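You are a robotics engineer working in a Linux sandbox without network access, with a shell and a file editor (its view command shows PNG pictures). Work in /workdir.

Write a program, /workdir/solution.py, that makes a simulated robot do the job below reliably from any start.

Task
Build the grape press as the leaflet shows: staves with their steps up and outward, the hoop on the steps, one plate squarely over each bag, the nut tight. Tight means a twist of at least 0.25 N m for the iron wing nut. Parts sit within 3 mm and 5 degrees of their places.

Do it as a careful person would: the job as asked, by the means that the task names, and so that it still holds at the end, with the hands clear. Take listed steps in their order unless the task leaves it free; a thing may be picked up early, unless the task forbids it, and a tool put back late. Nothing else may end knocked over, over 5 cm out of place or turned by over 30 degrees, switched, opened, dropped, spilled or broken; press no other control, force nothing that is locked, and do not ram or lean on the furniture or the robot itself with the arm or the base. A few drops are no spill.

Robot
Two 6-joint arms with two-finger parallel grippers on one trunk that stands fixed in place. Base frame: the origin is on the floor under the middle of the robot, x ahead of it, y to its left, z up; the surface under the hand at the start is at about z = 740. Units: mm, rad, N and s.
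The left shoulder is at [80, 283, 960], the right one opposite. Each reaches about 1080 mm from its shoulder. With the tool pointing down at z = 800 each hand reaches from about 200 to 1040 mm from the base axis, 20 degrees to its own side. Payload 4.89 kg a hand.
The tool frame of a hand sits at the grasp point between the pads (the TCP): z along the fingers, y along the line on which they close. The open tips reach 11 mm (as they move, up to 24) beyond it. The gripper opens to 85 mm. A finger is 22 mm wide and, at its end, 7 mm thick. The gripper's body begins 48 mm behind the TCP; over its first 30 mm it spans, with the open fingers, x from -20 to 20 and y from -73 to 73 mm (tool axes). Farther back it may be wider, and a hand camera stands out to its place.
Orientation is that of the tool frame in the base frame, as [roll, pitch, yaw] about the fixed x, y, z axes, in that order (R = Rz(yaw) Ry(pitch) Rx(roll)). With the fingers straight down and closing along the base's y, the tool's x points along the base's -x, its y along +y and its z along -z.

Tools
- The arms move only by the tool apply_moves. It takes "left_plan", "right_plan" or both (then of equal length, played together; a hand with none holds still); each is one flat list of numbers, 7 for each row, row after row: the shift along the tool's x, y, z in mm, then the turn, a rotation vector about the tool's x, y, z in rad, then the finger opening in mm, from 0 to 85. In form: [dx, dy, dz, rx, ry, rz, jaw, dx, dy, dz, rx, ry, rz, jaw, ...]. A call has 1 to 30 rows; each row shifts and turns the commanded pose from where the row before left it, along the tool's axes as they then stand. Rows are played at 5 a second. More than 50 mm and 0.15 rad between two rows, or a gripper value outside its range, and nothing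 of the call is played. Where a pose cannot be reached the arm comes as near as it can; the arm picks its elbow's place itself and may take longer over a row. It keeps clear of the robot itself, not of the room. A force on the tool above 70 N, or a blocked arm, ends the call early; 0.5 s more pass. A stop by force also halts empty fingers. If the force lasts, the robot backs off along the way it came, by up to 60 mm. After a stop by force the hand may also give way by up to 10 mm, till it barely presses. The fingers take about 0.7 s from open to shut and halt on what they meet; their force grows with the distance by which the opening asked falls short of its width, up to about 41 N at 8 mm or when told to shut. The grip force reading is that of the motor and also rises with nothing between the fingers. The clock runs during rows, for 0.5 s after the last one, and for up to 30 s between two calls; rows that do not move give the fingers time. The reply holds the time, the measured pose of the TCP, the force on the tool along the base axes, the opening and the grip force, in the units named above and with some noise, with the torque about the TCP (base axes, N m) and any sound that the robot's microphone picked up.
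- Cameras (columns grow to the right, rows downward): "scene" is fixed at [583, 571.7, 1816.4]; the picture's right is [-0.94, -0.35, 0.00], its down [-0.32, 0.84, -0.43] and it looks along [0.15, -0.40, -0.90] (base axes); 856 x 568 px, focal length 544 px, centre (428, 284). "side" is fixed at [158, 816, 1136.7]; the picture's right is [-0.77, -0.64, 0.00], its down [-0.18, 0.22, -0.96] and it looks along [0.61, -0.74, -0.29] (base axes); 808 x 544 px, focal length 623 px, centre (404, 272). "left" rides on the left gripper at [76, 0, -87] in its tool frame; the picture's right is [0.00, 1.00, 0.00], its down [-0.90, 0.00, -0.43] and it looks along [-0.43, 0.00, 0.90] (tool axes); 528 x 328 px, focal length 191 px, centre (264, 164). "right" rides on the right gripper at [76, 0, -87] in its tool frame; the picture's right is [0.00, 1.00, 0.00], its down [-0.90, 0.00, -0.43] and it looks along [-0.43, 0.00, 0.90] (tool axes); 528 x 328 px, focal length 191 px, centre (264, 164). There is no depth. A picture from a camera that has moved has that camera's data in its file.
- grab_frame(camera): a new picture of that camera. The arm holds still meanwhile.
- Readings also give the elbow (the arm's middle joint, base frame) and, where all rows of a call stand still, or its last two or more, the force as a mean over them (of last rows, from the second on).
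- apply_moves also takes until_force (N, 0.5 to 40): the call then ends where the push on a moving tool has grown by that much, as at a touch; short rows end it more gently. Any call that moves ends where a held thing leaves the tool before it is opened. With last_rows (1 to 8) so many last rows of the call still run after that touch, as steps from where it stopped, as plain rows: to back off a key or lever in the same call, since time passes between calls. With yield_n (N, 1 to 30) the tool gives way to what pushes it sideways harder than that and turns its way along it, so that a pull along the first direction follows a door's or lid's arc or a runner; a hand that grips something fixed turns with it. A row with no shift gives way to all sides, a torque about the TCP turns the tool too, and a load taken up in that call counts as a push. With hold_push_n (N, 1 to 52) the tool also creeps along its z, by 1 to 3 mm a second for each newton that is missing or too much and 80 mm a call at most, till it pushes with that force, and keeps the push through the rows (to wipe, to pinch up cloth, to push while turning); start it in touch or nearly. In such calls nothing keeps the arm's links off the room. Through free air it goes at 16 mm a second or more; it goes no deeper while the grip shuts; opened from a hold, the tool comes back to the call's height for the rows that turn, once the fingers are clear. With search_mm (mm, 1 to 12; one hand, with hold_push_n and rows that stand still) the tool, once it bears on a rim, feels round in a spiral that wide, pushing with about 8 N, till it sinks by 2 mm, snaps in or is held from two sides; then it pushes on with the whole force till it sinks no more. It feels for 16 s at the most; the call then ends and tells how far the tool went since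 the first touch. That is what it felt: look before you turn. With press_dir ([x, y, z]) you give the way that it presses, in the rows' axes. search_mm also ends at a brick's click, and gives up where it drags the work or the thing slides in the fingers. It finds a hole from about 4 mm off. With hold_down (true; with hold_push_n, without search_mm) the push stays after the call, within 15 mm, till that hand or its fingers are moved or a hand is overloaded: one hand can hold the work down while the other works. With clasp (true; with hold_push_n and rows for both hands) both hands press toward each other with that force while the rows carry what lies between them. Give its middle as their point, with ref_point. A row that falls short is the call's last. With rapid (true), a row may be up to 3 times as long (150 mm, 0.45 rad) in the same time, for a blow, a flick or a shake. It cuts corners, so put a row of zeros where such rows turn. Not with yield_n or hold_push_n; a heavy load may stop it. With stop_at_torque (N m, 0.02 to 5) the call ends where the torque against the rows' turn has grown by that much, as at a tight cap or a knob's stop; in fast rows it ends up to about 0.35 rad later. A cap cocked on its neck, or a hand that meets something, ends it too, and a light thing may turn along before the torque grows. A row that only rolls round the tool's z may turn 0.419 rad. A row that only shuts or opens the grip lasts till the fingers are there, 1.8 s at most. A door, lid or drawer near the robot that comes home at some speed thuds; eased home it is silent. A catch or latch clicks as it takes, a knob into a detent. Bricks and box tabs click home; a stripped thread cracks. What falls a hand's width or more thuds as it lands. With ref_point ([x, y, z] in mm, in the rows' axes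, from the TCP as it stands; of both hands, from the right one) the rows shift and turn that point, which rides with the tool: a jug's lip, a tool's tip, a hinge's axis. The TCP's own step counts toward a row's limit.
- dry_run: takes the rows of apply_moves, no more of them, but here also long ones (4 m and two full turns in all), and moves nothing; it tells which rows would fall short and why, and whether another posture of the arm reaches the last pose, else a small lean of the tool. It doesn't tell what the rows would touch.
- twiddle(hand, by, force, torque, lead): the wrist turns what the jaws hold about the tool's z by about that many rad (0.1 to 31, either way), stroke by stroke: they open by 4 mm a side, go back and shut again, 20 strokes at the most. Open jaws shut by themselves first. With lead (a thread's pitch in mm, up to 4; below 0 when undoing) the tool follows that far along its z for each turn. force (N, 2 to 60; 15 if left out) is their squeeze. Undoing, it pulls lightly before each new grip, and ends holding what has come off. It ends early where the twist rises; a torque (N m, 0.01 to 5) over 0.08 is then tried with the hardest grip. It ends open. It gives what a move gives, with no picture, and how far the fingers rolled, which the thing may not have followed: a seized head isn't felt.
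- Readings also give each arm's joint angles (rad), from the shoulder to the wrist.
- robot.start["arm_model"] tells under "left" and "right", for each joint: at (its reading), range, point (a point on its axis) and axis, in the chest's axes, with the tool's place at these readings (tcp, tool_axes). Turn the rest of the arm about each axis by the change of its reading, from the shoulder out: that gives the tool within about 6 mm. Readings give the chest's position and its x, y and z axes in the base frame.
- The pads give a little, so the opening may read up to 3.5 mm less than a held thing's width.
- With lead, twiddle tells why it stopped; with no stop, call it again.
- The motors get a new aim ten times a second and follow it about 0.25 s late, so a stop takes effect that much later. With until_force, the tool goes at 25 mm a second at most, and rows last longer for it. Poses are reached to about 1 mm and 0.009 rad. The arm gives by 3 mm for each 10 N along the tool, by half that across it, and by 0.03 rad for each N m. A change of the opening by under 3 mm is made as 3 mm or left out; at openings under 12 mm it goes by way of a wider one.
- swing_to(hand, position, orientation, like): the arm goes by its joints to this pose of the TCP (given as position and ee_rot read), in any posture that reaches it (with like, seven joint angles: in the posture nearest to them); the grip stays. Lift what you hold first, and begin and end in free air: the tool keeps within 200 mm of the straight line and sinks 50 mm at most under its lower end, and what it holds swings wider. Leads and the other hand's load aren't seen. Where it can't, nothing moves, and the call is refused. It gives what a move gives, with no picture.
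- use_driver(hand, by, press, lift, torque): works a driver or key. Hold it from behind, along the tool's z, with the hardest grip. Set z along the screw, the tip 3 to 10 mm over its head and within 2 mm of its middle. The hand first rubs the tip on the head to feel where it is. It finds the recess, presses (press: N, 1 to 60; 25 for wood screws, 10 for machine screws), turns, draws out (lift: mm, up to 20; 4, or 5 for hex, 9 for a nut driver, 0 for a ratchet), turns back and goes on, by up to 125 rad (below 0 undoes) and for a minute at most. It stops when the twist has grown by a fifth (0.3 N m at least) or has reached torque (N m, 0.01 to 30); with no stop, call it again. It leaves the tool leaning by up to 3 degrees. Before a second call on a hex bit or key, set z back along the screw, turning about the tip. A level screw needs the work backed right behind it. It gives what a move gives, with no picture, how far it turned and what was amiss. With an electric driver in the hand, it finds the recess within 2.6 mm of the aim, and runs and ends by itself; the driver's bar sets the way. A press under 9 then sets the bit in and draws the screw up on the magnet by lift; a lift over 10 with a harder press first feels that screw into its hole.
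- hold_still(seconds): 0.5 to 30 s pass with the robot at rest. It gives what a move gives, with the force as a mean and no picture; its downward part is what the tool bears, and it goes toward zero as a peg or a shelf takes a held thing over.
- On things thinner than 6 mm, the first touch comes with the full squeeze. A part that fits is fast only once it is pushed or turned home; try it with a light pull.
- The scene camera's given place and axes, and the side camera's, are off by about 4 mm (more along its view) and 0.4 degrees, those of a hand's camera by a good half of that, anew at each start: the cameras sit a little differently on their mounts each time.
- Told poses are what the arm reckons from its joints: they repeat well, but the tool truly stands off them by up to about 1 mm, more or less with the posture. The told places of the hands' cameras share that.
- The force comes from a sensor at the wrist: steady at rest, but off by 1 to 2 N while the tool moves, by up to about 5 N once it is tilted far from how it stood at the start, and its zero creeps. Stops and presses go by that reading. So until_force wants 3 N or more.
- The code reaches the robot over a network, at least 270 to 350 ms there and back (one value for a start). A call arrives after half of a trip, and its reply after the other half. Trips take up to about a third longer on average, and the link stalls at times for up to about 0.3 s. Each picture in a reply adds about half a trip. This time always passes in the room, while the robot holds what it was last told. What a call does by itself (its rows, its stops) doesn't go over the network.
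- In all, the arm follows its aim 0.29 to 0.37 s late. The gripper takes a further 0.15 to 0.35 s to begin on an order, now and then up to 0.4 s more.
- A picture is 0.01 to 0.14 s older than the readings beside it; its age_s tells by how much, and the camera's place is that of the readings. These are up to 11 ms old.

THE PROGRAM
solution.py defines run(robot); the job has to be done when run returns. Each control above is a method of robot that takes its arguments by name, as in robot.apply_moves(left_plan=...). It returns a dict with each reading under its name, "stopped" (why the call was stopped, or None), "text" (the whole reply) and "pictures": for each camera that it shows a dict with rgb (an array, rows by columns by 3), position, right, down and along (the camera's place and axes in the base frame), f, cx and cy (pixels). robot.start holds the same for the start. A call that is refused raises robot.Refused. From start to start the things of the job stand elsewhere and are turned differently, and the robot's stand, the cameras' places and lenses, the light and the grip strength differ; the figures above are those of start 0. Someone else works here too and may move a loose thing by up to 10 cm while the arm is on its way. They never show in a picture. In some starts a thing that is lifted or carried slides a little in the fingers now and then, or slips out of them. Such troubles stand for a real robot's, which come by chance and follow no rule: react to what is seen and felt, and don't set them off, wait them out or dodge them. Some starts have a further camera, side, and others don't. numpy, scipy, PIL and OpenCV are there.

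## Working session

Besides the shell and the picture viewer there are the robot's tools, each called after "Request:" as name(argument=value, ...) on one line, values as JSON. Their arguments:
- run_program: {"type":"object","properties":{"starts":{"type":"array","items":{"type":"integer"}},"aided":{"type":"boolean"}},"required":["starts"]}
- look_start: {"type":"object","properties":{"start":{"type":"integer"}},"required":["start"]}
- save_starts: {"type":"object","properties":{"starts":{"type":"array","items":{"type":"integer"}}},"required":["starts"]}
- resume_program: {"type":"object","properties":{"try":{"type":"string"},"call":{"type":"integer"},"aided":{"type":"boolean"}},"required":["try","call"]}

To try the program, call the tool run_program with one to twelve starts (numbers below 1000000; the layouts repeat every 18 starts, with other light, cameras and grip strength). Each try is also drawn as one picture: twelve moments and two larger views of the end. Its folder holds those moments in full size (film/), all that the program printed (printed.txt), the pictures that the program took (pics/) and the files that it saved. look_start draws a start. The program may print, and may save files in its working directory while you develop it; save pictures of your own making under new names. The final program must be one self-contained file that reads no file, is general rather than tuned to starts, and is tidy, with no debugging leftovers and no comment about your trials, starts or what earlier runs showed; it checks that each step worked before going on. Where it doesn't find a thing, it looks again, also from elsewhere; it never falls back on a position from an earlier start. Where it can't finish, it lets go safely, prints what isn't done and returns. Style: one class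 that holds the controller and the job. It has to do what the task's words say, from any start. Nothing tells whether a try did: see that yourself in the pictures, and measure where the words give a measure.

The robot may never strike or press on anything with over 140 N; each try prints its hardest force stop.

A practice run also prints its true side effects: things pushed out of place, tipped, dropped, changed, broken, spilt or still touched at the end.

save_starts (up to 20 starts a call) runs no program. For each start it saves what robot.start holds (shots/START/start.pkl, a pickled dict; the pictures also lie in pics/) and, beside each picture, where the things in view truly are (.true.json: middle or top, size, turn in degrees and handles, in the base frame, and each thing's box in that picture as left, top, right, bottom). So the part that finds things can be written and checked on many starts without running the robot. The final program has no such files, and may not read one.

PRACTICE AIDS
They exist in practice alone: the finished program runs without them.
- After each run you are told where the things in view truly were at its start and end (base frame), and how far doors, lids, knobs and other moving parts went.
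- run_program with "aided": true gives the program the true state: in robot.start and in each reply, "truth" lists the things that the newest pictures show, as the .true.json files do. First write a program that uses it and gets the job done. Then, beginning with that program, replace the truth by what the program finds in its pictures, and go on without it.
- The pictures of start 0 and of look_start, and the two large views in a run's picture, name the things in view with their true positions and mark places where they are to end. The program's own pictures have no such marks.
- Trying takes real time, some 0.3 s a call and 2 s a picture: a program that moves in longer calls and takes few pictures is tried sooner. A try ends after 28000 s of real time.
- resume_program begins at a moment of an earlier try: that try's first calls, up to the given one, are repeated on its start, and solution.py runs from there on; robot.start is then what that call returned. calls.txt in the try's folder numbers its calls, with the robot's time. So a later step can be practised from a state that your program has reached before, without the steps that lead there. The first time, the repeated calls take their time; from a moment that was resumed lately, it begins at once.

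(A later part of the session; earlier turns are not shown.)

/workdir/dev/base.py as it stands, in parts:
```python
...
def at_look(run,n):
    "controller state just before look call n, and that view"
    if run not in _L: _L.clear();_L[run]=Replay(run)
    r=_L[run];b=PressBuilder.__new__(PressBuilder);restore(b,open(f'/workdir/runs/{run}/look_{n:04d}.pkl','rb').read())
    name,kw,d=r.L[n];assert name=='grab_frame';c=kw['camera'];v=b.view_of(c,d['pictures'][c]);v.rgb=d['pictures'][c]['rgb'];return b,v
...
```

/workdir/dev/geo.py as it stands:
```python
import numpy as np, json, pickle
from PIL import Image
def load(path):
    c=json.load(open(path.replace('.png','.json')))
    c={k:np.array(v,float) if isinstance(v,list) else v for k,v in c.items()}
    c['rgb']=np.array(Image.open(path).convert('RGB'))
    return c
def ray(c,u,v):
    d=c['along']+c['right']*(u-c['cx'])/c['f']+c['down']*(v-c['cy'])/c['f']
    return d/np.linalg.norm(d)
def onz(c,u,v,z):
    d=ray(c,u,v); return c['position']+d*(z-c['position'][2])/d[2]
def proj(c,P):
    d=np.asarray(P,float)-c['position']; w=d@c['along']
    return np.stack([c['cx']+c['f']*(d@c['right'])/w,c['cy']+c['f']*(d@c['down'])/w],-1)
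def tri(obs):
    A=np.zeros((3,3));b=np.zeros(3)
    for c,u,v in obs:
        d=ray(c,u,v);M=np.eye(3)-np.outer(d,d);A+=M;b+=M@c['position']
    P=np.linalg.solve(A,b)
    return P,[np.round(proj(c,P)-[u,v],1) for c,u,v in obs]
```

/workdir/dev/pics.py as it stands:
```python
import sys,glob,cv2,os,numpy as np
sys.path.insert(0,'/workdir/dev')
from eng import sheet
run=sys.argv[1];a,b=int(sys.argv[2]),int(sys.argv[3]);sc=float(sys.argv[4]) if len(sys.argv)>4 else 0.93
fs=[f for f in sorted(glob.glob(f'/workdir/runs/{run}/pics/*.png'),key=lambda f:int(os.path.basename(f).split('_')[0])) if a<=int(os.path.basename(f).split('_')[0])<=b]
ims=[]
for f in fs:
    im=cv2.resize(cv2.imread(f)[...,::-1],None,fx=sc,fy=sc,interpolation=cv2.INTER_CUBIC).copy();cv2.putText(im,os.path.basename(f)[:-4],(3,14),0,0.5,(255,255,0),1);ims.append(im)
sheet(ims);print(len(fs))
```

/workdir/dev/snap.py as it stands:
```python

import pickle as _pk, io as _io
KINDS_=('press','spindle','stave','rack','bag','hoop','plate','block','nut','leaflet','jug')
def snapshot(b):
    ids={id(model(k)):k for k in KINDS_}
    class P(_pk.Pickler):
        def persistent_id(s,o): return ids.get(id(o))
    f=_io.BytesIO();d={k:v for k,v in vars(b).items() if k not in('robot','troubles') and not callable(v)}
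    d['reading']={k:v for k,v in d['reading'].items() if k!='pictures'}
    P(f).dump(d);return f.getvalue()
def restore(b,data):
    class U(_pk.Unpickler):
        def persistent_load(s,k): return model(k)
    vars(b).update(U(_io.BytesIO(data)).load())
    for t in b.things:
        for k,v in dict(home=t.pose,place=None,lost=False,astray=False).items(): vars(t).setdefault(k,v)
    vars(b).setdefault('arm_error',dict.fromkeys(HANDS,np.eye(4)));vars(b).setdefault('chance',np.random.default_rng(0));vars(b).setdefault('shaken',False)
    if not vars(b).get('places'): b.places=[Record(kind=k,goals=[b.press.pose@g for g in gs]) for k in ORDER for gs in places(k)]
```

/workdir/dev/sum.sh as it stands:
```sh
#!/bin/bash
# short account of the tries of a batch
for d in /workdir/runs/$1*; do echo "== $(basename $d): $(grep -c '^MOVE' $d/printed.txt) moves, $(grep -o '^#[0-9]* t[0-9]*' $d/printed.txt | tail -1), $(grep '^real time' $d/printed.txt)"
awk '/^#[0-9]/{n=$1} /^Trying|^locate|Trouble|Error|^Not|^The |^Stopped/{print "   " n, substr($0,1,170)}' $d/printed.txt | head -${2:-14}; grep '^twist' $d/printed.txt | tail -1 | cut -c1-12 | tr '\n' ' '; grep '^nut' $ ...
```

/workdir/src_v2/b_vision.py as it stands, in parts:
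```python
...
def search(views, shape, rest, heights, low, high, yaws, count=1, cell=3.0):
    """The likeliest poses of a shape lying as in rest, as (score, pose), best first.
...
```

```bash
cd /workdir; dev/sum.sh 020 40
```

```text
== 020_start1: 23 moves, #529 t1417, real time 2016 cpu 189
   #74 Trying again, as the stave slipped out of the fingers.
   #85 locate stave 0.91 [893.77 229.26 795.27] [0. 0. 1.] [-0.92  0.4   0.  ] spot [893.15 229.62 777.3 ]
   #336 Trying again, as the hoop slipped out of the fingers.
   #346 locate hoop 0.94 [851.63 477.19 748.  ] [0. 0. 1.] [-0.94  0.35  0.  ] spot [851.05 476.2  755.3 ]
   #357 Trying again, as the hoop is not where it was.
   #365 locate hoop 0.9 [940.68 443.4  748.  ] [0. 0. 1.] [-0.95  0.3   0.  ] spot [851.63 477.19 755.3 ]
   #378 Trying again, as the hoop has slid in the fingers.
   #392 locate hoop 0.93 [920.69 399.74 748.  ] [0. 0. 1.] [-0.98 -0.18  0.  ] spot [920.68 400.62 755.3 ]
   #411 Trying again, as there is no clear way for the arm.
   #428 locate hoop 0.93 [797.07 482.08 748.  ] [0. 0. 1.] [-0.86 -0.51  0.  ] spot [852.68 474.62 755.3 ]
   #447 Trying again, as there is no clear way for the arm.
   #464 locate hoop 0.93 [816.99 473.98 748.  ] [0. 0. 1.] [0.84 0.54 0.  ] spot [852.68 474.62 755.3 ]
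   #484 Trying again, as there is no clear way for the arm.
   #501 locate hoop 0.93 [796.76 483.7  748.  ] [0. 0. 1.] [-0.87 -0.49  0.  ] spot [852.68 474.62 755.3 ]
   #520 Trying again, as there is no clear way for the arm.
   #520 Stopped, as the work makes no headway. Not done: placing 1 x hoop, placing 2 x plate, placing 1 x block, placing 1 x nut, tightening the nut.
== 020_start17: 25 moves, #603 t1650, real time 2356 cpu 228
   #298 The dev droop 21
   #313 locate hoop 0.76 [699.28  45.99 871.34] [0. 0. 1.] [1. 0. 0.] spot [699.18  45.63 870.  ]
   #331 locate stave 0.81 [641.11 109.06 839.02] [-0.11  0.11  0.99] [-0.69  0.7  -0.16] spot [641.14 109.43 870.  ]
   #340 locate stave 0.83 [720.83 128.72 838.2 ] [0.03 0.13 0.99] [ 0.25  0.96 -0.13] spot [757.91 108.54 870.  ]
   #349 locate stave 0.89 [757.9  108.23 838.55] [0.09 0.11 0.99] [ 0.71  0.69 -0.14] spot [720.77 129.22 870.  ]
   #358 locate stave 0.83 [721.01 129.43 837.97] [0.03 0.12 0.99] [ 0.27  0.96 -0.12] spot [677.89 129.25 870.  ]
   #382 Trying again, as the stave is not where it was.
   #391 locate stave 0.9 [753.58 103.61 834.43] [0. 0. 1.] [0.71 0.71 0.  ] spot [757.9  108.23 814.3 ]
   #393 Trying again, as the stave is not where it was.
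   #401 locate stave 0.78 [679.85 123.77 834.5 ] [0. 0. 1.] [-0.25  0.97  0.  ] spot [721.01 129.43 870.  ]
   #403 Trying again, as the stave is not where it was.
   #411 locate stave 0.86 [719.92 123.34 834.3 ] [0. 0. 1.] [0.26 0.97 0.  ] spot [720.83 128.72 814.3 ]
   #414 Trying again, as the stave is not where it was.
   #423 locate stave 0.82 [646.27 103.99 834.34] [0. 0. 1.] [-0.71  0.71  0.  ] spot [641.11 109.06 814.3 ]
   #458 The dev drop plate 7/25 at [  43. -320.   83.]
   #458 Trying again, as the plate slipped out of the fingers.
   #469 locate plate 0.9 [ 725.86 -260.38  758.75] [0. 0. 1.] [ 0.99 -0.15  0.  ] spot [ 742.47 -269.88  755.3 ]
   #520 The dev drop block 9/23 at [108. -68. 198.]
   #520 Trying again, as the block slipped out of the fingers.
   #530 locate block 0.92 [871.74 -78.06 753.  ] [-0.  0. -1.] [-0.79 -0.62  0.  ] spot [807.99 -17.98 755.3 ]
   #530 Trying again, as no grip takes the block any further.
   #539 locate block 0.93 [871.79 -78.28 753.  ] [ 0.  0. -1.] [0.78 0.63 0.  ] spot [871.74 -78.06 755.3 ]
   #539 Trying again, as no grip takes the block any further.
   #548 locate block 0.91 [871.91 -78.33 753.  ] [ 0.  0. -1.] [-0.79 -0.62 -0.  ] spot [871.79 -78.28 755.3 ]
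   #548 Trying again, as no grip takes the block any further.
   #557 locate block 0.91 [871.96 -78.11 753.  ] [ 0.  0. -1.] [0.79 0.61 0.  ] spot [871.91 -78.33 755.3 ]
   #557 Trying again, as no grip takes the block any further.
   #566 locate block 0.9 [872.08 -78.1  753.  ] [ 0.  0. -1.] [0.78 0.62 0.  ] spot [871.96 -78.11 755.3 ]
   #566 Trying again, as no grip takes the block any further.
   #575 locate block 0.9 [871.82 -78.18 753.  ] [ 0.  0. -1.] [0.78 0.62 0.  ] spot [872.08 -78.1  755.3 ]
   #575 Trying again, as no grip takes the block any further.
   #584 locate block 0.91 [871.98 -78.26 753.  ] [ 0.  0. -1.] [-0.79 -0.61 -0.  ] spot [871.82 -78.18 755.3 ]
   #584 Trying again, as no grip takes the block any further.
   #593 locate block 0.93 [871.92 -77.99 753.  ] [ 0.  0. -1.] [0.8 0.6 0. ] spot [871.98 -78.26 755.3 ]
   #593 Trying again, as no grip takes the block any further.
   #602 locate block 0.91 [871.82 -78.07 753.  ] [ 0.  0. -1.] [0.81 0.59 0.  ] spot [871.92 -77.99 755.3 ]
   #602 Trying again, as no grip takes the block any further.
   #602 Stopped, as the work makes no headway. Not done: placing 1 x block, placing 1 x nut, tightening the nut.
== 020_start5: 21 moves, #562 t1425, real time 1994 cpu 119
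   #295 The dev droop 17
   #310 locate hoop 0.8 [650.07   2.22 871.85] [0. 0. 1.] [1. 0. 0.] spot [650.14   2.04 870.  ]
   #385 The dev drop block 4/21 at [ 220. -103.   85.]
   #385 Trying again, as the block slipped out of the fingers.
   #395 locate block 0.93 [ 871.23 -104.11  753.  ] [0. 0. 1.] [0.88 0.48 0.  ] spot [ 869.99 -103.19  755.3 ]
   #436 locate nut 0.8 [650.19  -0.1  925.18] [0. 0. 1.] [-0.01  1.    0.  ] spot [649.96  -0.22 870.  ]
   #547 The press is built and the nut is tight.
   #559 The nut test forward [0.2, 0.5, 0.55, 0.39, 0.56, 0.62, 0.52, 0.66]
twist 0.54 s nut 0.6 157.38 58
== 020_start6: 20 moves, #480 t1273, real time 1771 cpu 168
   #289 Trying again, as the fingers did not close on the hoop.
   #299 locate hoop 0.96 [620.61 472.68 748.  ] [0. 0. 1.] [ 0.47 -0.88  0.  ] spot [712.02 458.17 755.3 ]
   #318 Trying again, as the hoop does not go into its place.
   #334 locate hoop 0.91 [713.48 452.09 748.  ] [0. 0. 1.] [-0.87 -0.5   0.  ] spot [711.12 456.97 755.3 ]
   #354 Trying again, as there is no clear way for the arm.
   #370 locate hoop 0.95 [713.64 452.   748.  ] [0. 0. 1.] [-0.87 -0.5   0.  ] spot [711.12 456.97 755.3 ]
   #390 Trying again, as the hoop does not go into its place.
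   #406 locate hoop 0.92 [714.57 449.91 748.  ] [0. 0. 1.] [-0.87 -0.5   0.  ] spot [711.12 456.97 755.3 ]
   #427 Trying again, as there is no clear way for the arm.
   #443 locate hoop 0.89 [713.8  452.31 748.  ] [0. 0. 1.] [-0.87 -0.5   0.  ] spot [711.12 456.97 755.3 ]
   #463 Trying again, as there is no clear way for the arm.
   #479 locate hoop 0.89 [713.97 451.83 748.  ] [0. 0. 1.] [-0.86 -0.5   0.  ] spot [711.12 456.97 755.3 ]
   #479 Stopped, as the work makes no headway. Not done: placing 1 x hoop, placing 2 x plate, placing 1 x block, placing 1 x nut, tightening the nut.
```

```bash
cd /workdir && awk '/^#322 /{p=1} /^#450 /{p=0} p' runs/020_start1/printed.txt | grep -v 'grab_frame\|guess\|flips\|^review\|^off place' | cut -c1-210
```

```text
#322 t760 l n4 [774.8 120.4 953.8] F [-1.0, 1.0, 0.5] w 85.1 0.1   
#323 t763 l n10 [855.5 156.7 972.4] F [-1.7, 1.1, -0.1] w 85.1 0.1   
#325 t768 l n17 [745.4 156.7 972.3] F [-0.5, 0.0, 0.5] w 85.1 0.0   
#327 t773 l n17 [745.   45.4 972.7] F [0.0, -0.1, 0.5] w 85.1 0.0   
#329 t778 l n17 [815.7  86.  993.1] F [-0.8, -0.1, 0.5] w 85.1 0.0   
==== STEP hoop after call 330
MOVE hoop left [851.65 476.63 740.  ] [800.68 100.62 863.  ] w 5 grip [   0.   -100.43   27.48] [-0.    0.21 -0.98] cam [-0.    0.98  0.21] cost 1.67 119 True
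#331 t796 l n18 [891.9 579.9 816.4] F [-0.7, 0.3, 0.1] w 24.3 0.1   
confirm hoop 0.93 0.94 246 [1.02 0.01]
#333 t798 l n2 [889.3 578.4 808. ] F [-0.6, 0.7, 0.3] w 24.3 0.1   
#334 t801 l n4 [885.8 570.1 767.2] F [-1.1, 0.6, 0.2] w 24.3 0.0 {'until_force': 8}  
#335 t802 l n1 [885.8 570.2 767.2] F [-0.9, 0.9, 0.6] w 6.1 25.3   left_mean force: [-0.99, 0.7, 0.4] | right_mean force: [-0.44, -0.75, -0.38]
#336 t804 l n6 [886.  570.2 798.9] F [-0.7, 0.8, -0.5] w 0.0 20.7  stopped in row 6 (left hand): the held thing left the tool; the commanded pose is now the measured one stopped in row 6 (left hand): the held t
Trying again, as the hoop slipped out of the fingers.
#337 t806 l n1 [886.  570.2 799. ] F [-0.8, 1.0, -0.9] w 18.1 0.1   left_mean force: [-0.81, 0.98, -0.47] | right_mean force: [-0.41, -0.72, -0.38]
#338 t808 l n5 [889.8 580.  848. ] F [-0.7, 0.6, -0.3] w 18.1 0.0   
==== LOCATE hoop after call 338
#339 t815 l n27 [865.6 553.3 887.9] F [-0.9, 1.0, 0.1] w 85.1 0.2   
#341 t820 l n17 [773.9 491.  888.4] F [0.0, 0.3, 0.3] w 85.1 0.1   
#343 t825 l n17 [836.2 398.5 887.8] F [-0.3, 0.7, 0.7] w 85.1 0.1   
#345 t830 l n17 [901.1 467.2 901.5] F [-0.9, 0.5, 0.2] w 85.1 0.0   
locate hoop 0.94 [851.63 477.19 748.  ] [0. 0. 1.] [-0.94  0.35  0.  ] spot [851.05 476.2  755.3 ]
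#347 t844 l n30 [883.6 246.8 950.1] F [-0.8, 1.3, 0.2] w 85.1 0.1   
#348 t848 l n14 [856.3 156.2 972.8] F [-0.9, 2.0, -0.3] w 85.1 0.0   
#350 t853 l n17 [745.3 155.9 972.9] F [0.1, 0.3, 0.4] w 85.1 0.2   
#352 t858 l n17 [745.1  45.1 972.6] F [0.1, 0.5, 0.7] w 85.1 0.2   
#354 t863 l n17 [815.6  86.2 993. ] F [-0.4, 0.3, 0.7] w 85.1 0.1   
==== STEP hoop after call 355
MOVE hoop left [851.63 477.19 740.  ] [800.68 100.62 863.  ] w 5 grip [   0.   -100.43   27.48] [-0.    0.21 -0.98] cam [-0.    0.98  0.21] cost 1.67 119 True
#356 t880 l n18 [889.8 580.9 815.7] F [-1.0, 0.8, 0.2] w 23.9 0.0   
confirm hoop 0.01 0.02 243 [0.4 0. ]
Trying again, as the hoop is not where it was.
==== LOCATE hoop after call 357
#358 t888 l n28 [879.2 551.  887.7] F [-0.8, 0.9, 0.1] w 84.7 0.0   
#360 t893 l n17 [778.  505.2 888.1] F [-0.8, -0.5, 0.6] w 84.7 0.1   
#362 t898 l n17 [822.8 403.6 887.8] F [-0.3, 0.5, 0.7] w 84.7 0.1   
#364 t902 l n14 [902.8 416.9 887.7] F [-0.7, 1.3, 0.0] w 84.7 0.0   
locate hoop 0.9 [940.68 443.4  748.  ] [0. 0. 1.] [-0.95  0.3   0.  ] spot [851.63 477.19 755.3 ]
==== STEP hoop after call 365
MOVE hoop left [940.68 443.4  740.  ] [800.68 100.62 863.  ] w 5 grip [  0.   100.43  27.48] [-0.   -0.21 -0.98] cam [-0.   -0.98  0.21] cost 1.81 119 True
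#366 t915 l n30 [910.  345.1 822.4] F [-0.6, 1.0, 0.9] w 23.9 0.1   
#367 t917 l n5 [907.9 337.7 816.2] F [0.4, 0.7, 1.2] w 23.9 0.0   
confirm hoop 0.94 0.95 242 [0.84 0.  ]
#369 t919 l n2 [908.7 339.  809.1] F [0.0, 0.6, 0.8] w 23.9 0.0   
#370 t922 l n4 [911.  347.5 767.4] F [-0.2, 0.0, 0.7] w 23.9 0.1 {'until_force': 8}  
#371 t924 l n1 [911.  347.5 767.4] F [-0.1, 0.1, 0.5] w 6.1 25.2   left_mean force: [-0.22, 0.25, 0.69] | right_mean force: [-0.23, -0.5, -0.08]
#372 t926 l n6 [911.4 347.7 800.1] F [-0.4, 0.6, -2.6] w 6.1 25.4   
#373 t928 l n6 [911.3 347.5 863.9] F [0.0, 0.2, -2.3] w 6.1 25.4   
#374 t931 l n3 [911.3 347.4 894.2] F [-0.5, 0.6, -2.2] w 6.1 25.5   
#375 t938 l n30 [ 822.9  246.6 1108.5] F [-0.8, 1.1, -2.8] w 6.1 25.7   
#376 t940 l n6 [ 800.1  230.4 1145.7] F [-0.5, 0.8, -2.2] w 6.1 25.2   
#377 t943 l n9 [ 800.3  200.7 1009. ] F [-1.2, 0.9, -1.6] w 6.1 24.8   
inspect hoop 0.3 359 [-3.25 -0.03 10.78] [  0.45 -37.6    0.68] 25 24 20 20 20 25 0.15
Trying again, as the hoop has slid in the fingers.
inspect hoop 0.3 359 [-3.21 -0.02 10.8 ] [  0.33 -37.67   0.6 ] 25 21 21 19 23 27 0.13
#380 t949 l n8 [ 800.3  229.8 1145.8] F [-0.6, 0.9, -2.7] w 6.1 25.6   
#381 t953 l n16 [902.3 499.4 883.7] F [-1.1, 0.8, 0.3] w 6.1 25.8   
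#382 t959 l n10 [902.6 499.5 769.7] F [-1.2, 0.8, 2.0] w 6.1 25.4 {'until_force': 5} stopped in row 9 (left hand): the force on the tool changed by as much as was asked; the commanded pose now lies on the row's
#383 t960 l n1 [902.6 499.6 769.7] F [-0.9, 0.5, 0.4] w 18.1 0.1   left_mean force: [-0.81, 0.76, 0.82] | right_mean force: [-0.17, -0.78, 0.13]
#384 t962 l n5 [900.5 510.1 818.3] F [-0.5, 1.0, 0.0] w 18.1 0.1   
==== LOCATE hoop after call 384
#385 t969 l n29 [912.4 479.4 888.3] F [-0.5, 1.0, 0.3] w 85.1 0.0   
#387 t974 l n14 [848.  430.  887.6] F [0.3, -0.1, 0.6] w 85.1 0.1   
#389 t978 l n17 [891.5 327.3 887.2] F [0.1, 0.4, 0.5] w 85.1 0.1   
#391 t983 l n17 [939.3 393.3 907.6] F [-0.4, 0.2, 0.2] w 85.1 0.1   
locate hoop 0.93 [920.69 399.74 748.  ] [0. 0. 1.] [-0.98 -0.18  0.  ] spot [920.68 400.62 755.3 ]
#393 t996 l n30 [889.5 216.1 953.2] F [-1.1, 1.3, 0.2] w 85.1 0.1   
#394 t999 l n12 [856.8 155.9 973.1] F [-0.5, 1.8, -0.2] w 85.1 0.0   
#396 t1004 l n17 [745.2 156.5 972.6] F [-0.4, 0.2, 0.7] w 85.1 0.0   
#398 t1009 l n17 [745.   44.9 973.2] F [0.0, 0.8, 0.6] w 85.1 0.1   
#400 t1014 l n17 [815.7  85.9 992.8] F [-0.8, 0.2, -0.2] w 85.1 0.1   
==== STEP hoop after call 401
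MOVE hoop left [920.69 399.74 740.  ] [800.68 100.62 863.  ] w 5 grip [   0.   -100.43   27.48] [-0.    0.21 -0.98] cam [-0.    0.98  0.21] cost 1.64 119 True
#402 t1031 l n17 [900.3 509.4 816.4] F [-0.4, 0.1, 0.5] w 23.9 0.1   
confirm hoop 0.92 0.93 241 [0.25 0.01]
#404 t1033 l n2 [899.8 506.9 808.7] F [-0.6, 1.2, 0.7] w 23.9 0.1   
#405 t1036 l n4 [901.5 497.8 767.5] F [-0.5, 1.1, 0.6] w 23.9 0.1 {'until_force': 8}  
#406 t1038 l n1 [901.5 497.9 767.6] F [-0.4, 0.9, 0.3] w 6.1 25.3   left_mean force: [-0.46, 0.74, 0.57] | right_mean force: [-0.4, 0.07, -0.47]
#407 t1040 l n6 [901.5 498.  799.5] F [-0.3, 0.6, -2.6] w 6.1 25.3   
#408 t1042 l n6 [901.7 498.1 863.7] F [-0.5, 0.5, -2.5] w 6.1 25.0   
#409 t1047 l n16 [ 800.9  229.8 1145.7] F [-0.4, 0.6, -2.5] w 6.1 25.2   
#410 t1050 l n9 [ 800.5  200.4 1008.9] F [-0.5, 1.1, -2.2] w 6.1 25.7   
inspect hoop 0.88 357 [3.71 0.04 3.71] [ -0.26 -35.45   0.12] 29 22 24 24 29 28 0.15
Trying again, as there is no clear way for the arm.
#412 t1054 l n6 [ 800.5  200.5 1040.9] F [-0.4, 0.6, -2.7] w 6.1 25.2   
#413 t1056 l n8 [ 800.5  200.8 1126.9] F [-0.2, 0.9, -2.4] w 6.1 25.6   
inspect hoop 0.82 361 [ 0.09 -0.    0.13] [ 0.01 -0.97 -0.04] 85 81 52 49 45 35 0.27
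#415 t1060 l n4 [ 800.7  245.7 1142.4] F [-0.4, 0.3, -2.3] w 6.1 25.2   
#416 t1065 l n18 [785.  566.3 915.6] F [-0.3, 0.2, -1.7] w 6.1 25.0   
#417 t1068 l n10 [784.6 565.9 872.1] F [-0.1, -0.3, -2.3] w 6.1 25.3 {'until_force': 5} stopped in row 4 (left hand): the force on the tool changed by as much as was asked; the commanded pose now lies on the ro
#418 t1069 l n1 [785.  566.3 872.8] F [-0.1, 0.7, -0.1] w 18.1 0.1   left_mean force: [-0.26, 0.26, -0.76] | right_mean force: [-0.38, -0.51, -0.07]
#419 t1071 l n5 [773.  605.3 902.6] F [-0.5, -0.2, 0.5] w 18.1 0.0   
==== LOCATE hoop after call 419
#420 t1079 l n30 [830.7 552.8 888. ] F [-0.2, 0.7, 0.1] w 85.1 0.1   
#421 t1080 l n3 [833.5 551.8 888.6] F [-0.6, 0.9, 0.8] w 85.1 0.1   
#423 t1085 l n17 [803.6 462.  901.3] F [-0.2, 0.2, 0.9] w 85.1 0.0   
#425 t1090 l n17 [872.1 398.6 888.2] F [-0.1, 0.4, 1.2] w 85.1 0.0   
#427 t1094 l n14 [902.4 462.3 900.5] F [-0.7, 0.3, 0.1] w 85.1 0.1   
locate hoop 0.93 [797.07 482.08 748.  ] [0. 0. 1.] [-0.86 -0.51  0.  ] spot [852.68 474.62 755.3 ]
#429 t1107 l n30 [883.9 241.6 949.9] F [-0.1, 1.3, 0.3] w 85.1 0.0   
#430 t1111 l n13 [856.9 156.  972.6] F [-0.3, 1.4, 0.8] w 85.1 0.0   
#432 t1116 l n17 [745.5 155.7 972.6] F [-0.2, -0.1, 1.2] w 85.1 0.0   
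#434 t1121 l n17 [745.7  44.8 972.6] F [0.4, 0.0, 0.8] w 85.1 0.1   
#436 t1126 l n17 [815.6  86.  992.6] F [-0.5, 0.1, 0.7] w 85.1 0.0   
==== STEP hoop after call 437
MOVE hoop left [797.07 482.08 740.  ] [800.68 100.62 863.  ] w 5 grip [   0.   -100.43   27.48] [-0.    0.21 -0.98] cam [-0.    0.98  0.21] cost 1.63 119 True
#438 t1144 l n18 [739.9 577.9 816.4] F [-0.1, 0.1, 1.2] w 23.6 0.0   
confirm hoop 0.93 0.94 241 [0.85 0.  ]
#440 t1146 l n2 [740.7 575.8 809.2] F [-0.5, 0.4, 0.8] w 23.6 0.1   
#441 t1149 l n4 [744.8 567.9 767.7] F [-0.3, 0.6, 0.7] w 23.6 0.1 {'until_force': 8}  
#442 t1151 l n1 [744.8 568.  767.7] F [0.2, 0.2, 1.6] w 6.1 25.2   left_mean force: [-0.27, 0.41, 1.49] | right_mean force: [-0.15, -0.34, -0.21]
#443 t1153 l n6 [745.  568.2 799.7] F [-0.6, 0.2, -1.6] w 6.1 25.1   
#444 t1155 l n6 [745.  567.9 864.3] F [-0.5, 0.3, -1.4] w 6.1 25.2   
#445 t1160 l n17 [ 800.4  229.3 1146. ] F [-0.8, 0.1, -1.8] w 6.1 25.2   
#446 t1163 l n9 [ 799.9  201.1 1009.2] F [-0.4, 0.2, -1.1] w 6.1 25.5   
inspect hoop 0.82 360 [3.5  0.04 3.22] [ -0.18 -36.24   0.18] 28 14 27 25 24 29 0.13
Trying again, as there is no clear way for the arm.
#448 t1167 l n6 [ 800.4  201.6 1041.4] F [-0.1, 0.8, -2.4] w 6.1 25.4   
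#449 t1169 l n7 [ 800.5  201.7 1122.9] F [-0.5, 0.1, -2.2] w 6.1 25.5   
```

```bash
cd /workdir && for d in runs/01[0-9]* runs/020*; do [ -f $d/printed.txt ] && awk -v d=$(basename $d) '/^MOVE hoop/{m=$0;sub(/.*grip/,"",m);sub(/cam.*/,"",m);f="";on=1} on&&/ n1 /&&f==""{s=$0;sub(/.* w /,"",s);split(s,a," ");f=a[1]" "a[2]} on&&/^inspect hoop/{print d,m,"w,F",f,substr($0,14,62);on=0}' $d/printed.txt; done; awk '/^#286 /{p=1} /^#357 /{p=0} p' runs/020_start6/printed.txt | grep -v 'grab_frame\|guess\|flips\|^review\|^off place\|w 8[45]' | cut -c1-170
```

```text
011_start16  [   0.   -100.43   27.48] [-0.    0.21 -0.98]  w,F 6.1 43.2 0.59 194 [ 0.31  0.   -0.11] [-0.    0.2   0.06]
011_start2  [   0.   -100.43   27.48] [-0.    0.21 -0.98]  w,F 6.1 39.7 0.66 195 [ 0.07 -0.01 -0.23] [ 0.01  0.03 -0.16]
016_start3  [   0.   -100.43   27.48] [-0.    0.21 -0.98]  w,F 6.1 39.1 0.75 196 [ 0.   -0.   -0.17] [ 0.01 -0.09 -0.1 ]
016_start4  [   0.   -100.43   27.48] [-0.    0.21 -0.98]  w,F 5.9 37.4 0.74 195 [-0.04 -0.01 -0.14] [ 0.01 -0.04 -0.2 ]
016_start7  [   0.   -100.43   27.48] [-0.    0.21 -0.98]  w,F 5.9 32.8 0.71 194 [ 0.05  0.   -0.12] [-0.    0.    0.04]
016_start8  [   0.   -100.43   27.48] [-0.    0.21 -0.98]  w,F 5.9 27.4 0.78 191 [-0.01 -0.01 -0.19] [ 0.01 -0.02 -0.11]
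020_start1  [  0.   100.43  27.48] [-0.   -0.21 -0.98]  w,F 6.1 25.2 0.3 359 [-3.25 -0.03 10.78] [  0.45 -37.6    0.68] 25 24 20 20
020_start1  [   0.   -100.43   27.48] [-0.    0.21 -0.98]  w,F 6.1 25.3 0.88 357 [3.71 0.04 3.71] [ -0.26 -35.45   0.12] 29 22 24 24 2
020_start1  [   0.   -100.43   27.48] [-0.    0.21 -0.98]  w,F 6.1 25.2 0.82 360 [3.5  0.04 3.22] [ -0.18 -36.24   0.18] 28 14 27 25 2
020_start1  [  0.   100.43  27.48] [-0.   -0.21 -0.98]  w,F 6.1 25.6 0.87 361 [3.79 0.01 3.48] [ -0.28 -36.63   0.17] 29 24 26 24 2
020_start1  [   0.   -100.43   27.48] [-0.    0.21 -0.98]  w,F 6.1 25.3 0.87 360 [3.59 0.03 3.45] [ -0.32 -35.91   0.13] 27 25 27 26 3
020_start17  [   0.   -100.43   27.48] [-0.    0.21 -0.98]  w,F 6.0 35.6 0.79 194 [0.16 0.   0.05] [-0.    0.01  0.11] 89 82 41 16 23 3
020_start17  [   0.   -100.43   27.48] [-0.    0.21 -0.98]  w,F 6.0 35.8 0.77 193 [-0.16  0.01 -0.29] [-0.01 -0.04  0.19] 88 50 30 14 3
020_start5  [   0.   -100.43   27.48] [-0.    0.21 -0.98]  w,F 6.0 41.7 0.78 194 [ 0.07  0.01 -0.05] [-0.01 -0.02  0.13] 89 59 33 18 3
020_start5  [  0.   100.43  27.48] [-0.   -0.21 -0.98]  w,F 6.0 42.5 0.75 195 [-0.28  0.    0.18] [-0.   -0.48  0.11] 87 83 33 33 1
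020_start6  [  0.   100.43  27.48] [-0.   -0.21 -0.98]  w,F 6.0 20.6 0.95 286 [2.71 0.01 2.14] [ -0.32 -26.6    0.07] 26 21 20 18 2
020_start6  [  0.   100.43  27.48] [-0.   -0.21 -0.98]  w,F 24.4 0.0 0.92 271 [2.19 0.05 2.22] [ -0.31 -24.8    0.03] 25 23 21 18 1
020_start6  [  0.   100.43  27.48] [-0.   -0.21 -0.98]  w,F 24.4 0.0 0.94 283 [3.01 0.01 2.31] [ -0.18 -26.21   0.14] 27 22 23 21 1
020_start6  [  0.   100.43  27.48] [-0.   -0.21 -0.98]  w,F 24.0 0.1 0.92 273 [2.46 0.01 2.19] [ -0.11 -25.48   0.22] 24 24 24 18 1
020_start6  [  0.   100.43  27.48] [-0.   -0.21 -0.98]  w,F 24.0 0.0 0.93 281 [2.87 0.02 2.12] [ -0.07 -26.37   0.25] 25 23 25 16 2
confirm hoop 0.93 0.94 234 [0.81 0.  ]
#287 t665 l n2 [808.2 509.7 808.2] F [1.5, 0.1, 1.0] w 24.0 0.1   
#288 t668 l n4 [800.5 505.9 767.4] F [1.8, 0.2, 1.1] w 24.0 0.1 {'until_force': 8}  
#289 t670 l n1 [800.5 505.8 767.5] F [1.5, 0.1, 1.0] w 0.0 16.4   left_mean force: [1.76, -0.07, 1.07] | right_mean force: [-1.72, 1.42, -0.38]
Trying again, as the fingers did not close on the hoop.
#290 t672 l n1 [800.6 505.8 767.5] F [1.9, -0.2, 1.0] w 18.0 0.1   left_mean force: [1.8, -0.12, 1.12] | right_mean force: [-1.7, 1.44, -0.35]
#291 t674 l n5 [810.1 510.4 816.3] F [2.1, 0.0, 0.4] w 18.0 0.1   
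==== LOCATE hoop after call 291
locate hoop 0.96 [620.61 472.68 748.  ] [0. 0. 1.] [ 0.47 -0.88  0.  ] spot [712.02 458.17 755.3 ]
==== STEP hoop after call 308
MOVE hoop left [620.61 472.68 740.  ] [650.12  49.97 863.  ] w 5 grip [  0.   100.43  27.48] [-0.   -0.21 -0.98] cam [-0.   -0.98  0.21] cost 1.69 119 True
#309 t741 l n20 [718.1 525.3 816.9] F [1.4, -0.3, 0.6] w 24.0 0.1   
confirm hoop 0.93 0.92 236 [0.53 0.  ]
#311 t743 l n2 [716.3 524.6 809.4] F [1.3, 0.0, 0.9] w 24.0 0.1   
#312 t746 l n4 [708.5 520.5 767.9] F [1.3, -0.3, 0.7] w 24.0 0.2 {'until_force': 8}  
#313 t748 l n1 [708.6 520.5 768.1] F [1.4, -0.2, 0.6] w 6.0 20.6   left_mean force: [1.61, -0.19, 0.85] | right_mean force: [-1.65, 0.6, -0.62]
#314 t750 l n6 [708.7 520.2 799.7] F [1.6, -0.1, -2.4] w 6.0 20.8   
#315 t752 l n6 [708.7 520.3 864.1] F [1.3, -0.5, -2.5] w 6.0 20.2   
#316 t760 l n22 [ 619.2  -26.1 1109.4] F [0.7, 0.7, -2.4] w 6.0 20.5   
#317 t762 l n8 [ 650.2  -51.3 1010. ] F [0.7, 0.7, -2.6] w 6.0 20.8   
inspect hoop 0.95 286 [2.71 0.01 2.14] [ -0.32 -26.6    0.07] 26 21 20 18 22 29 0.12
Trying again, as the hoop does not go into its place.
#319 t766 l n6 [ 650.4  -50.5 1041.6] F [0.4, 0.7, -3.5] w 6.0 20.2   
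#320 t768 l n5 [ 650.2  -50.5 1098.7] F [0.5, 0.5, -3.3] w 6.0 20.4   
inspect hoop 0.89 304 [ 0.12  0.01 -0.01] [-0.01 -0.78  0.03] 87 82 34 33 16 12 0.22
#322 t772 l n4 [ 650.    -5.8 1114. ] F [0.4, -0.1, -2.9] w 6.0 21.0   
#323 t776 l n17 [756.  380.5 982. ] F [0.3, 0.2, -2.5] w 6.0 20.7   
#324 t782 l n10 [755.4 380.  856.5] F [1.1, -0.8, 0.8] w 6.0 20.2 {'until_force': 5}  
#325 t784 l n1 [755.6 380.4 855.8] F [0.6, 0.4, 0.0] w 18.0 0.1   left_mean force: [0.71, 0.04, 0.25] | right_mean force: [-1.7, 0.68, -0.47]
#326 t786 l n5 [760.2 372.1 904.2] F [0.8, 0.4, -0.7] w 18.0 0.1   
==== LOCATE hoop after call 326
locate hoop 0.91 [713.48 452.09 748.  ] [0. 0. 1.] [-0.87 -0.5   0.  ] spot [711.12 456.97 755.3 ]
==== STEP hoop after call 343
MOVE hoop left [713.48 452.09 740.  ] [650.12  49.97 863.  ] w 5 grip [  0.   100.43  27.48] [-0.   -0.21 -0.98] cam [-0.   -0.98  0.21] cost 1.64 119 True
#344 t859 l n30 [768.5 356.7 816.9] F [0.5, 0.2, -0.1] w 24.4 0.0   
#345 t860 l n1 [768.5 356.5 816.8] F [0.5, 0.1, -0.1] w 24.4 0.0   left_mean force: [0.56, 0.09, -0.09] | right_mean force: [-1.57, 0.38, -0.78]
confirm hoop 0.91 0.93 238 [0.18 0.  ]
#347 t862 l n2 [767.9 357.4 808.6] F [0.8, 0.0, -0.3] w 24.4 0.1   
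#348 t865 l n4 [763.1 364.6 767.6] F [0.7, 0.2, 0.1] w 24.4 0.0 {'until_force': 8}  
#349 t866 l n1 [763.1 364.6 767.8] F [0.7, 0.7, -0.1] w 6.0 20.5   left_mean force: [0.74, 0.62, 0.04] | right_mean force: [-1.62, 0.39, -0.73]
#350 t869 l n6 [763.6 365.1 799.8] F [0.5, 0.3, -3.4] w 6.0 20.2   
#351 t871 l n6 [763.4 364.8 864.1] F [0.8, 0.3, -3.6] w 6.0 20.2   
#352 t876 l n19 [ 618.3  -25.6 1109.3] F [0.5, 0.6, -3.5] w 6.0 20.4   
#353 t879 l n8 [ 650.4  -50.3 1009.6] F [0.0, 0.4, -2.4] w 6.0 20.2   
inspect hoop 0.92 271 [2.19 0.05 2.22] [ -0.31 -24.8    0.03] 25 23 21 18 14 30 0.13
Trying again, as there is no clear way for the arm.
#355 t883 l n6 [ 650.   -50.7 1040.6] F [0.5, 0.3, -3.3] w 6.0 20.4   
#356 t885 l n5 [ 649.6  -50.  1091.9] F [0.5, 0.4, -3.5] w 6.0 20.7   
```

```bash
cd /workdir && cat > dev/t2.py <<'E'
import pickle,numpy as np,re,sys
np.set_printoptions(precision=3,suppress=True,linewidth=200)
for run,rs in [('020_start1',[(371,378),(406,414),(442,447)]),('020_start6',[(313,321),(349,354)]),('016_start8',None),('020_start17',None)]:
    L=pickle.load(open(f'runs/{run}/log.pkl','rb'))
    if rs is None:
        txt=open(f'runs/{run}/printed.txt').read();i=txt.index('MOVE hoop');n=int(re.search(r'#(\d+) t\d+ . n1 ',txt[i:]).group(1));rs=[(n,n+6)]
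    for a,b in rs:
        z=L[a][2];print(run)
        for k in range(a,b):
            if L[k][0]!='apply_moves': continue
            d=L[k][2];F=np.subtract(d['left_force'],z['left_force']);T=np.subtract(d['left_wrist_torque'],z['left_wrist_torque'])
            print('  ',k,round(d['t']-z['t'],1),round(d['left_position'][2]-z['left_position'][2]),F,T,round(np.hypot(*T[:2]),3),d['left_grasp_force'])
E
python dev/t2.py; for r in 020_start1 020_start6 016_start8 020_start5; do grep -A12 -m1 '^MOVE bag' runs/$r/printed.txt | grep -m1 ' n1 .*w 4[0-9]' | cut -c1-90;  grep -A12 -m1 '^MOVE stave' runs/$r/printed.txt | grep -m1 ' n1 .*w [0-9]\.' | cut -c1-90; done
```

```text
020_start1
   371 0.0 0 [0. 0. 0.] [0. 0. 0.] 0.0 25.2
   372 2.2 33 [-0.3  0.5 -3.1] [-0.27  0.07 -0.02] 0.279 25.4
   373 4.4 96 [ 0.1  0.1 -2.8] [-0.19  0.12  0.02] 0.225 25.4
   374 7.1 127 [-0.4  0.5 -2.7] [-0.26  0.04 -0.02] 0.263 25.5
   375 14.0 341 [-0.7  1.  -3.3] [ 0.04 -0.11  0.04] 0.117 25.7
   376 16.2 378 [-0.4  0.7 -2.7] [ 0.14 -0.01  0.03] 0.14 25.2
   377 19.0 242 [-1.1  0.8 -2.1] [ 0.13 -0.11  0.07] 0.17 24.8
020_start1
   406 0.0 0 [0. 0. 0.] [0. 0. 0.] 0.0 25.3
   407 2.2 32 [ 0.1 -0.3 -2.9] [ 0.23  0.05 -0.03] 0.235 25.3
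   408 4.4 96 [-0.1 -0.4 -2.8] [ 0.2   0.01 -0.02] 0.2 25.0
   409 9.2 378 [ 0.  -0.3 -2.8] [ 0.22 -0.01 -0.02] 0.22 25.2
   410 11.9 241 [-0.1  0.2 -2.5] [ 0.14 -0.01 -0.01] 0.14 25.7
   412 15.7 273 [ 0.  -0.3 -3. ] [ 0.2  -0.01 -0.01] 0.2 25.2
   413 18.2 359 [ 0.2  0.  -2.7] [ 0.18  0.04 -0.02] 0.184 25.6
020_start1
   442 0.0 0 [0. 0. 0.] [0. 0. 0.] 0.0 25.2
   443 2.3 32 [-0.8  0.  -3.2] [ 0.2   0.04 -0.06] 0.204 25.1
   444 4.5 97 [-0.7  0.1 -3. ] [ 0.14  0.05 -0.06] 0.149 25.2
   445 9.7 378 [-1.  -0.1 -3.4] [ 0.2  -0.09 -0.05] 0.219 25.2
   446 12.5 242 [-0.6  0.  -2.7] [ 0.22 -0.05 -0.05] 0.226 25.5
020_start6
   313 0.0 0 [0. 0. 0.] [0. 0. 0.] 0.0 20.6
   314 2.3 32 [ 0.2  0.1 -3. ] [ 0.06 -0.07 -0.06] 0.092 20.8
   315 4.5 96 [-0.1 -0.3 -3.1] [ 0.09 -0.11 -0.07] 0.142 20.2
   316 11.5 341 [-0.7  0.9 -3. ] [-0.37  0.01 -0.03] 0.37 20.5
   317 14.0 242 [-0.7  0.9 -3.2] [-0.37  0.   -0.03] 0.37 20.8
   319 17.6 273 [-1.   0.9 -4.1] [-0.34 -0.05 -0.04] 0.344 20.2
   320 19.6 331 [-0.9  0.7 -3.9] [-0.31 -0.03 -0.05] 0.311 20.4
020_start6
   349 0.0 0 [0. 0. 0.] [0. 0. 0.] 0.0 20.5
   350 2.2 32 [-0.2 -0.4 -3.3] [-0.15 -0.07  0.03] 0.166 20.2
   351 4.5 96 [ 0.1 -0.4 -3.5] [-0.19 -0.06  0.04] 0.199 20.2
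   352 10.0 342 [-0.2 -0.1 -3.4] [-0.24  0.02  0.03] 0.241 20.4
   353 12.6 242 [-0.7 -0.3 -2.3] [-0.25 -0.07  0.01] 0.26 20.2
016_start8
   299 0.0 0 [0. 0. 0.] [0. 0. 0.] 0.0 27.4
   300 2.0 25 [-0.1 -1.  -2.9] [ 0.34 -0.28  0.05] 0.44 27.0
   301 6.6 292 [ 0.8 -0.1 -3. ] [ 0.26 -0.02  0.04] 0.261 27.5
   302 9.3 155 [ 0.7  0.1 -2.5] [ 0.25 -0.04  0.06] 0.253 27.8
   304 11.2 152 [ 0.1  0.5 -2.3] [ 0.19 -0.12  0.08] 0.225 26.5
020_start17
   292 0.0 0 [0. 0. 0.] [0. 0. 0.] 0.0 35.6
   293 2.3 31 [ 1.3  0.4 -2.9] [-0.03  0.01  0.  ] 0.032 35.9
   294 4.4 96 [ 0.7  0.4 -3.3] [-0.02 -0.07 -0.01] 0.073 36.3
   295 6.6 126 [ 1.   0.5 -3.3] [-0.05 -0.03 -0.01] 0.058 36.5
   296 11.6 342 [ 1.4  0.4 -3.4] [-0.22  0.28  0.03] 0.356 35.7
   297 14.2 242 [ 1.1  1.2 -3. ] [-0.33  0.24  0.05] 0.408 35.9
#35 t103 l n1 [664.3 240.6 780.9] F [0.1, 0.2, 0.2] w 42.8 25.7   left_mean force: [0.19, 
#71 t190 l n1 [896.7 228.9 850.1] F [-0.4, -0.5, 0.9] w 8.0 25.9   left_mean force: [-0.29
#35 t101 l n1 [519.6 385.2 780.9] F [0.7, -0.4, 0.3] w 43.2 20.4   left_mean force: [0.67,
#70 t183 r n1 [ 762.4 -154.2  850.3] F [-0.9, 0.1, 0.7] w 7.9 20.4   left_mean force: [1.0
#35 t100 l n1 [586.8 449.3 780.7] F [-1.0, -0.7, 0.2] w 43.3 27.3   left_mean force: [-0.9
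#70 t178 r n1 [ 785.3 -186.2  849.7] F [0.6, 0.4, 0.0] w 8.1 28.2   left_mean force: [-0.8
#35 t104 l n1 [854.9  58.  781.1] F [-1.4, 2.0, -0.8] w 42.8 42.5   left_mean force: [-1.4
#70 t191 r n1 [ 745.3 -116.7  849.6] F [-0.2, -0.1, 0.4] w 8.0 42.7   left_mean force: [-0
```

```bash
cd /workdir && ls runs/020_start6/state_02[6-9]* runs/020_start1/state_03*; grep -n '^#28[0-6] ' runs/020_start6/printed.txt | cut -c1-80; cat runs/020_start6/calls.txt | sed -n 283,288p | cut -c1-150; python dev/pics.py 020_start6 286 320 1.0; 
```

```text
runs/020_start1/state_0303.pkl
runs/020_start1/state_0330.pkl
runs/020_start1/state_0355.pkl
runs/020_start1/state_0365.pkl
runs/020_start6/state_0284.pkl
388:#280 grab_frame left
389:#281 t641 l n17 [594.3  -5.2 972.7] F [0.8, 0.9, -0.6] w 85.2 0.0   
390:#282 grab_frame left
391:#283 t646 l n17 [705.5  -5.7 972.8] F [1.4, 0.6, -0.1] w 85.2 0.0   
392:#284 grab_frame left
419:#285 t664 l n20 [810.8 511.1 815.8] F [2.1, -0.7, 0.5] w 24.0 0.1   
420:#286 grab_frame left
283 646.0 s apply_moves
284 646.3 s grab_frame
285 663.5 s apply_moves
286 663.8 s grab_frame
287 665.4 s apply_moves
288 668.3 s apply_moves
6
```

View /workdir/pics/m.png

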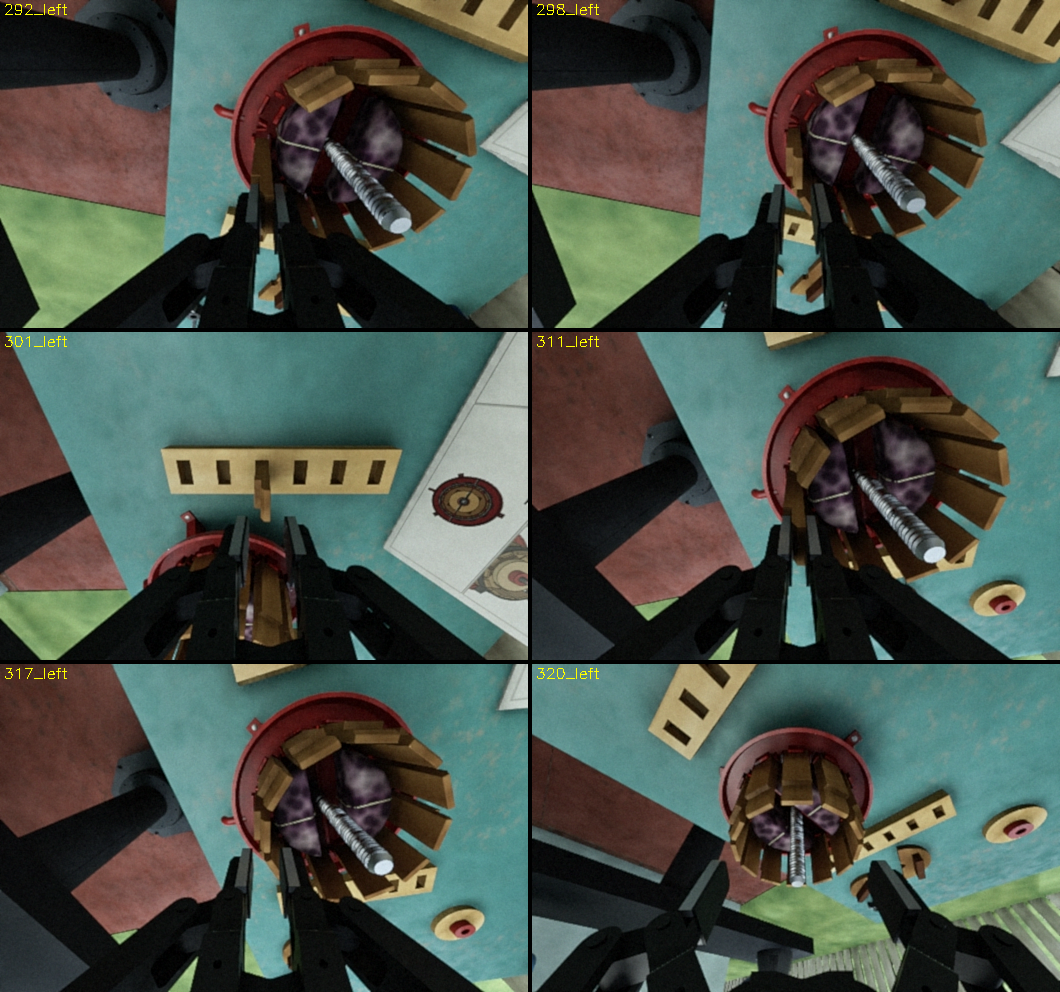

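```bash
cd /workdir && cat > dev/t3.py <<'E'
exec(open('/workdir/dev/base.py').read())
ims=[]
for n in (286,310,318):
    b,v=at_look('020_start6',n);t=[t for t in b.things if t.kind=='hoop'][0]
    im=v.rgb[100:260,184:344] if n!=318 else v.rgb[40:328,120:408]
    ims.append(cv2.resize(im,(480,480),interpolation=cv2.INTER_CUBIC))
cv2.imwrite('pics/m.png',np.hstack(ims)[...,::-1])
E
python dev/t3.py
```

```text
(no output)
```

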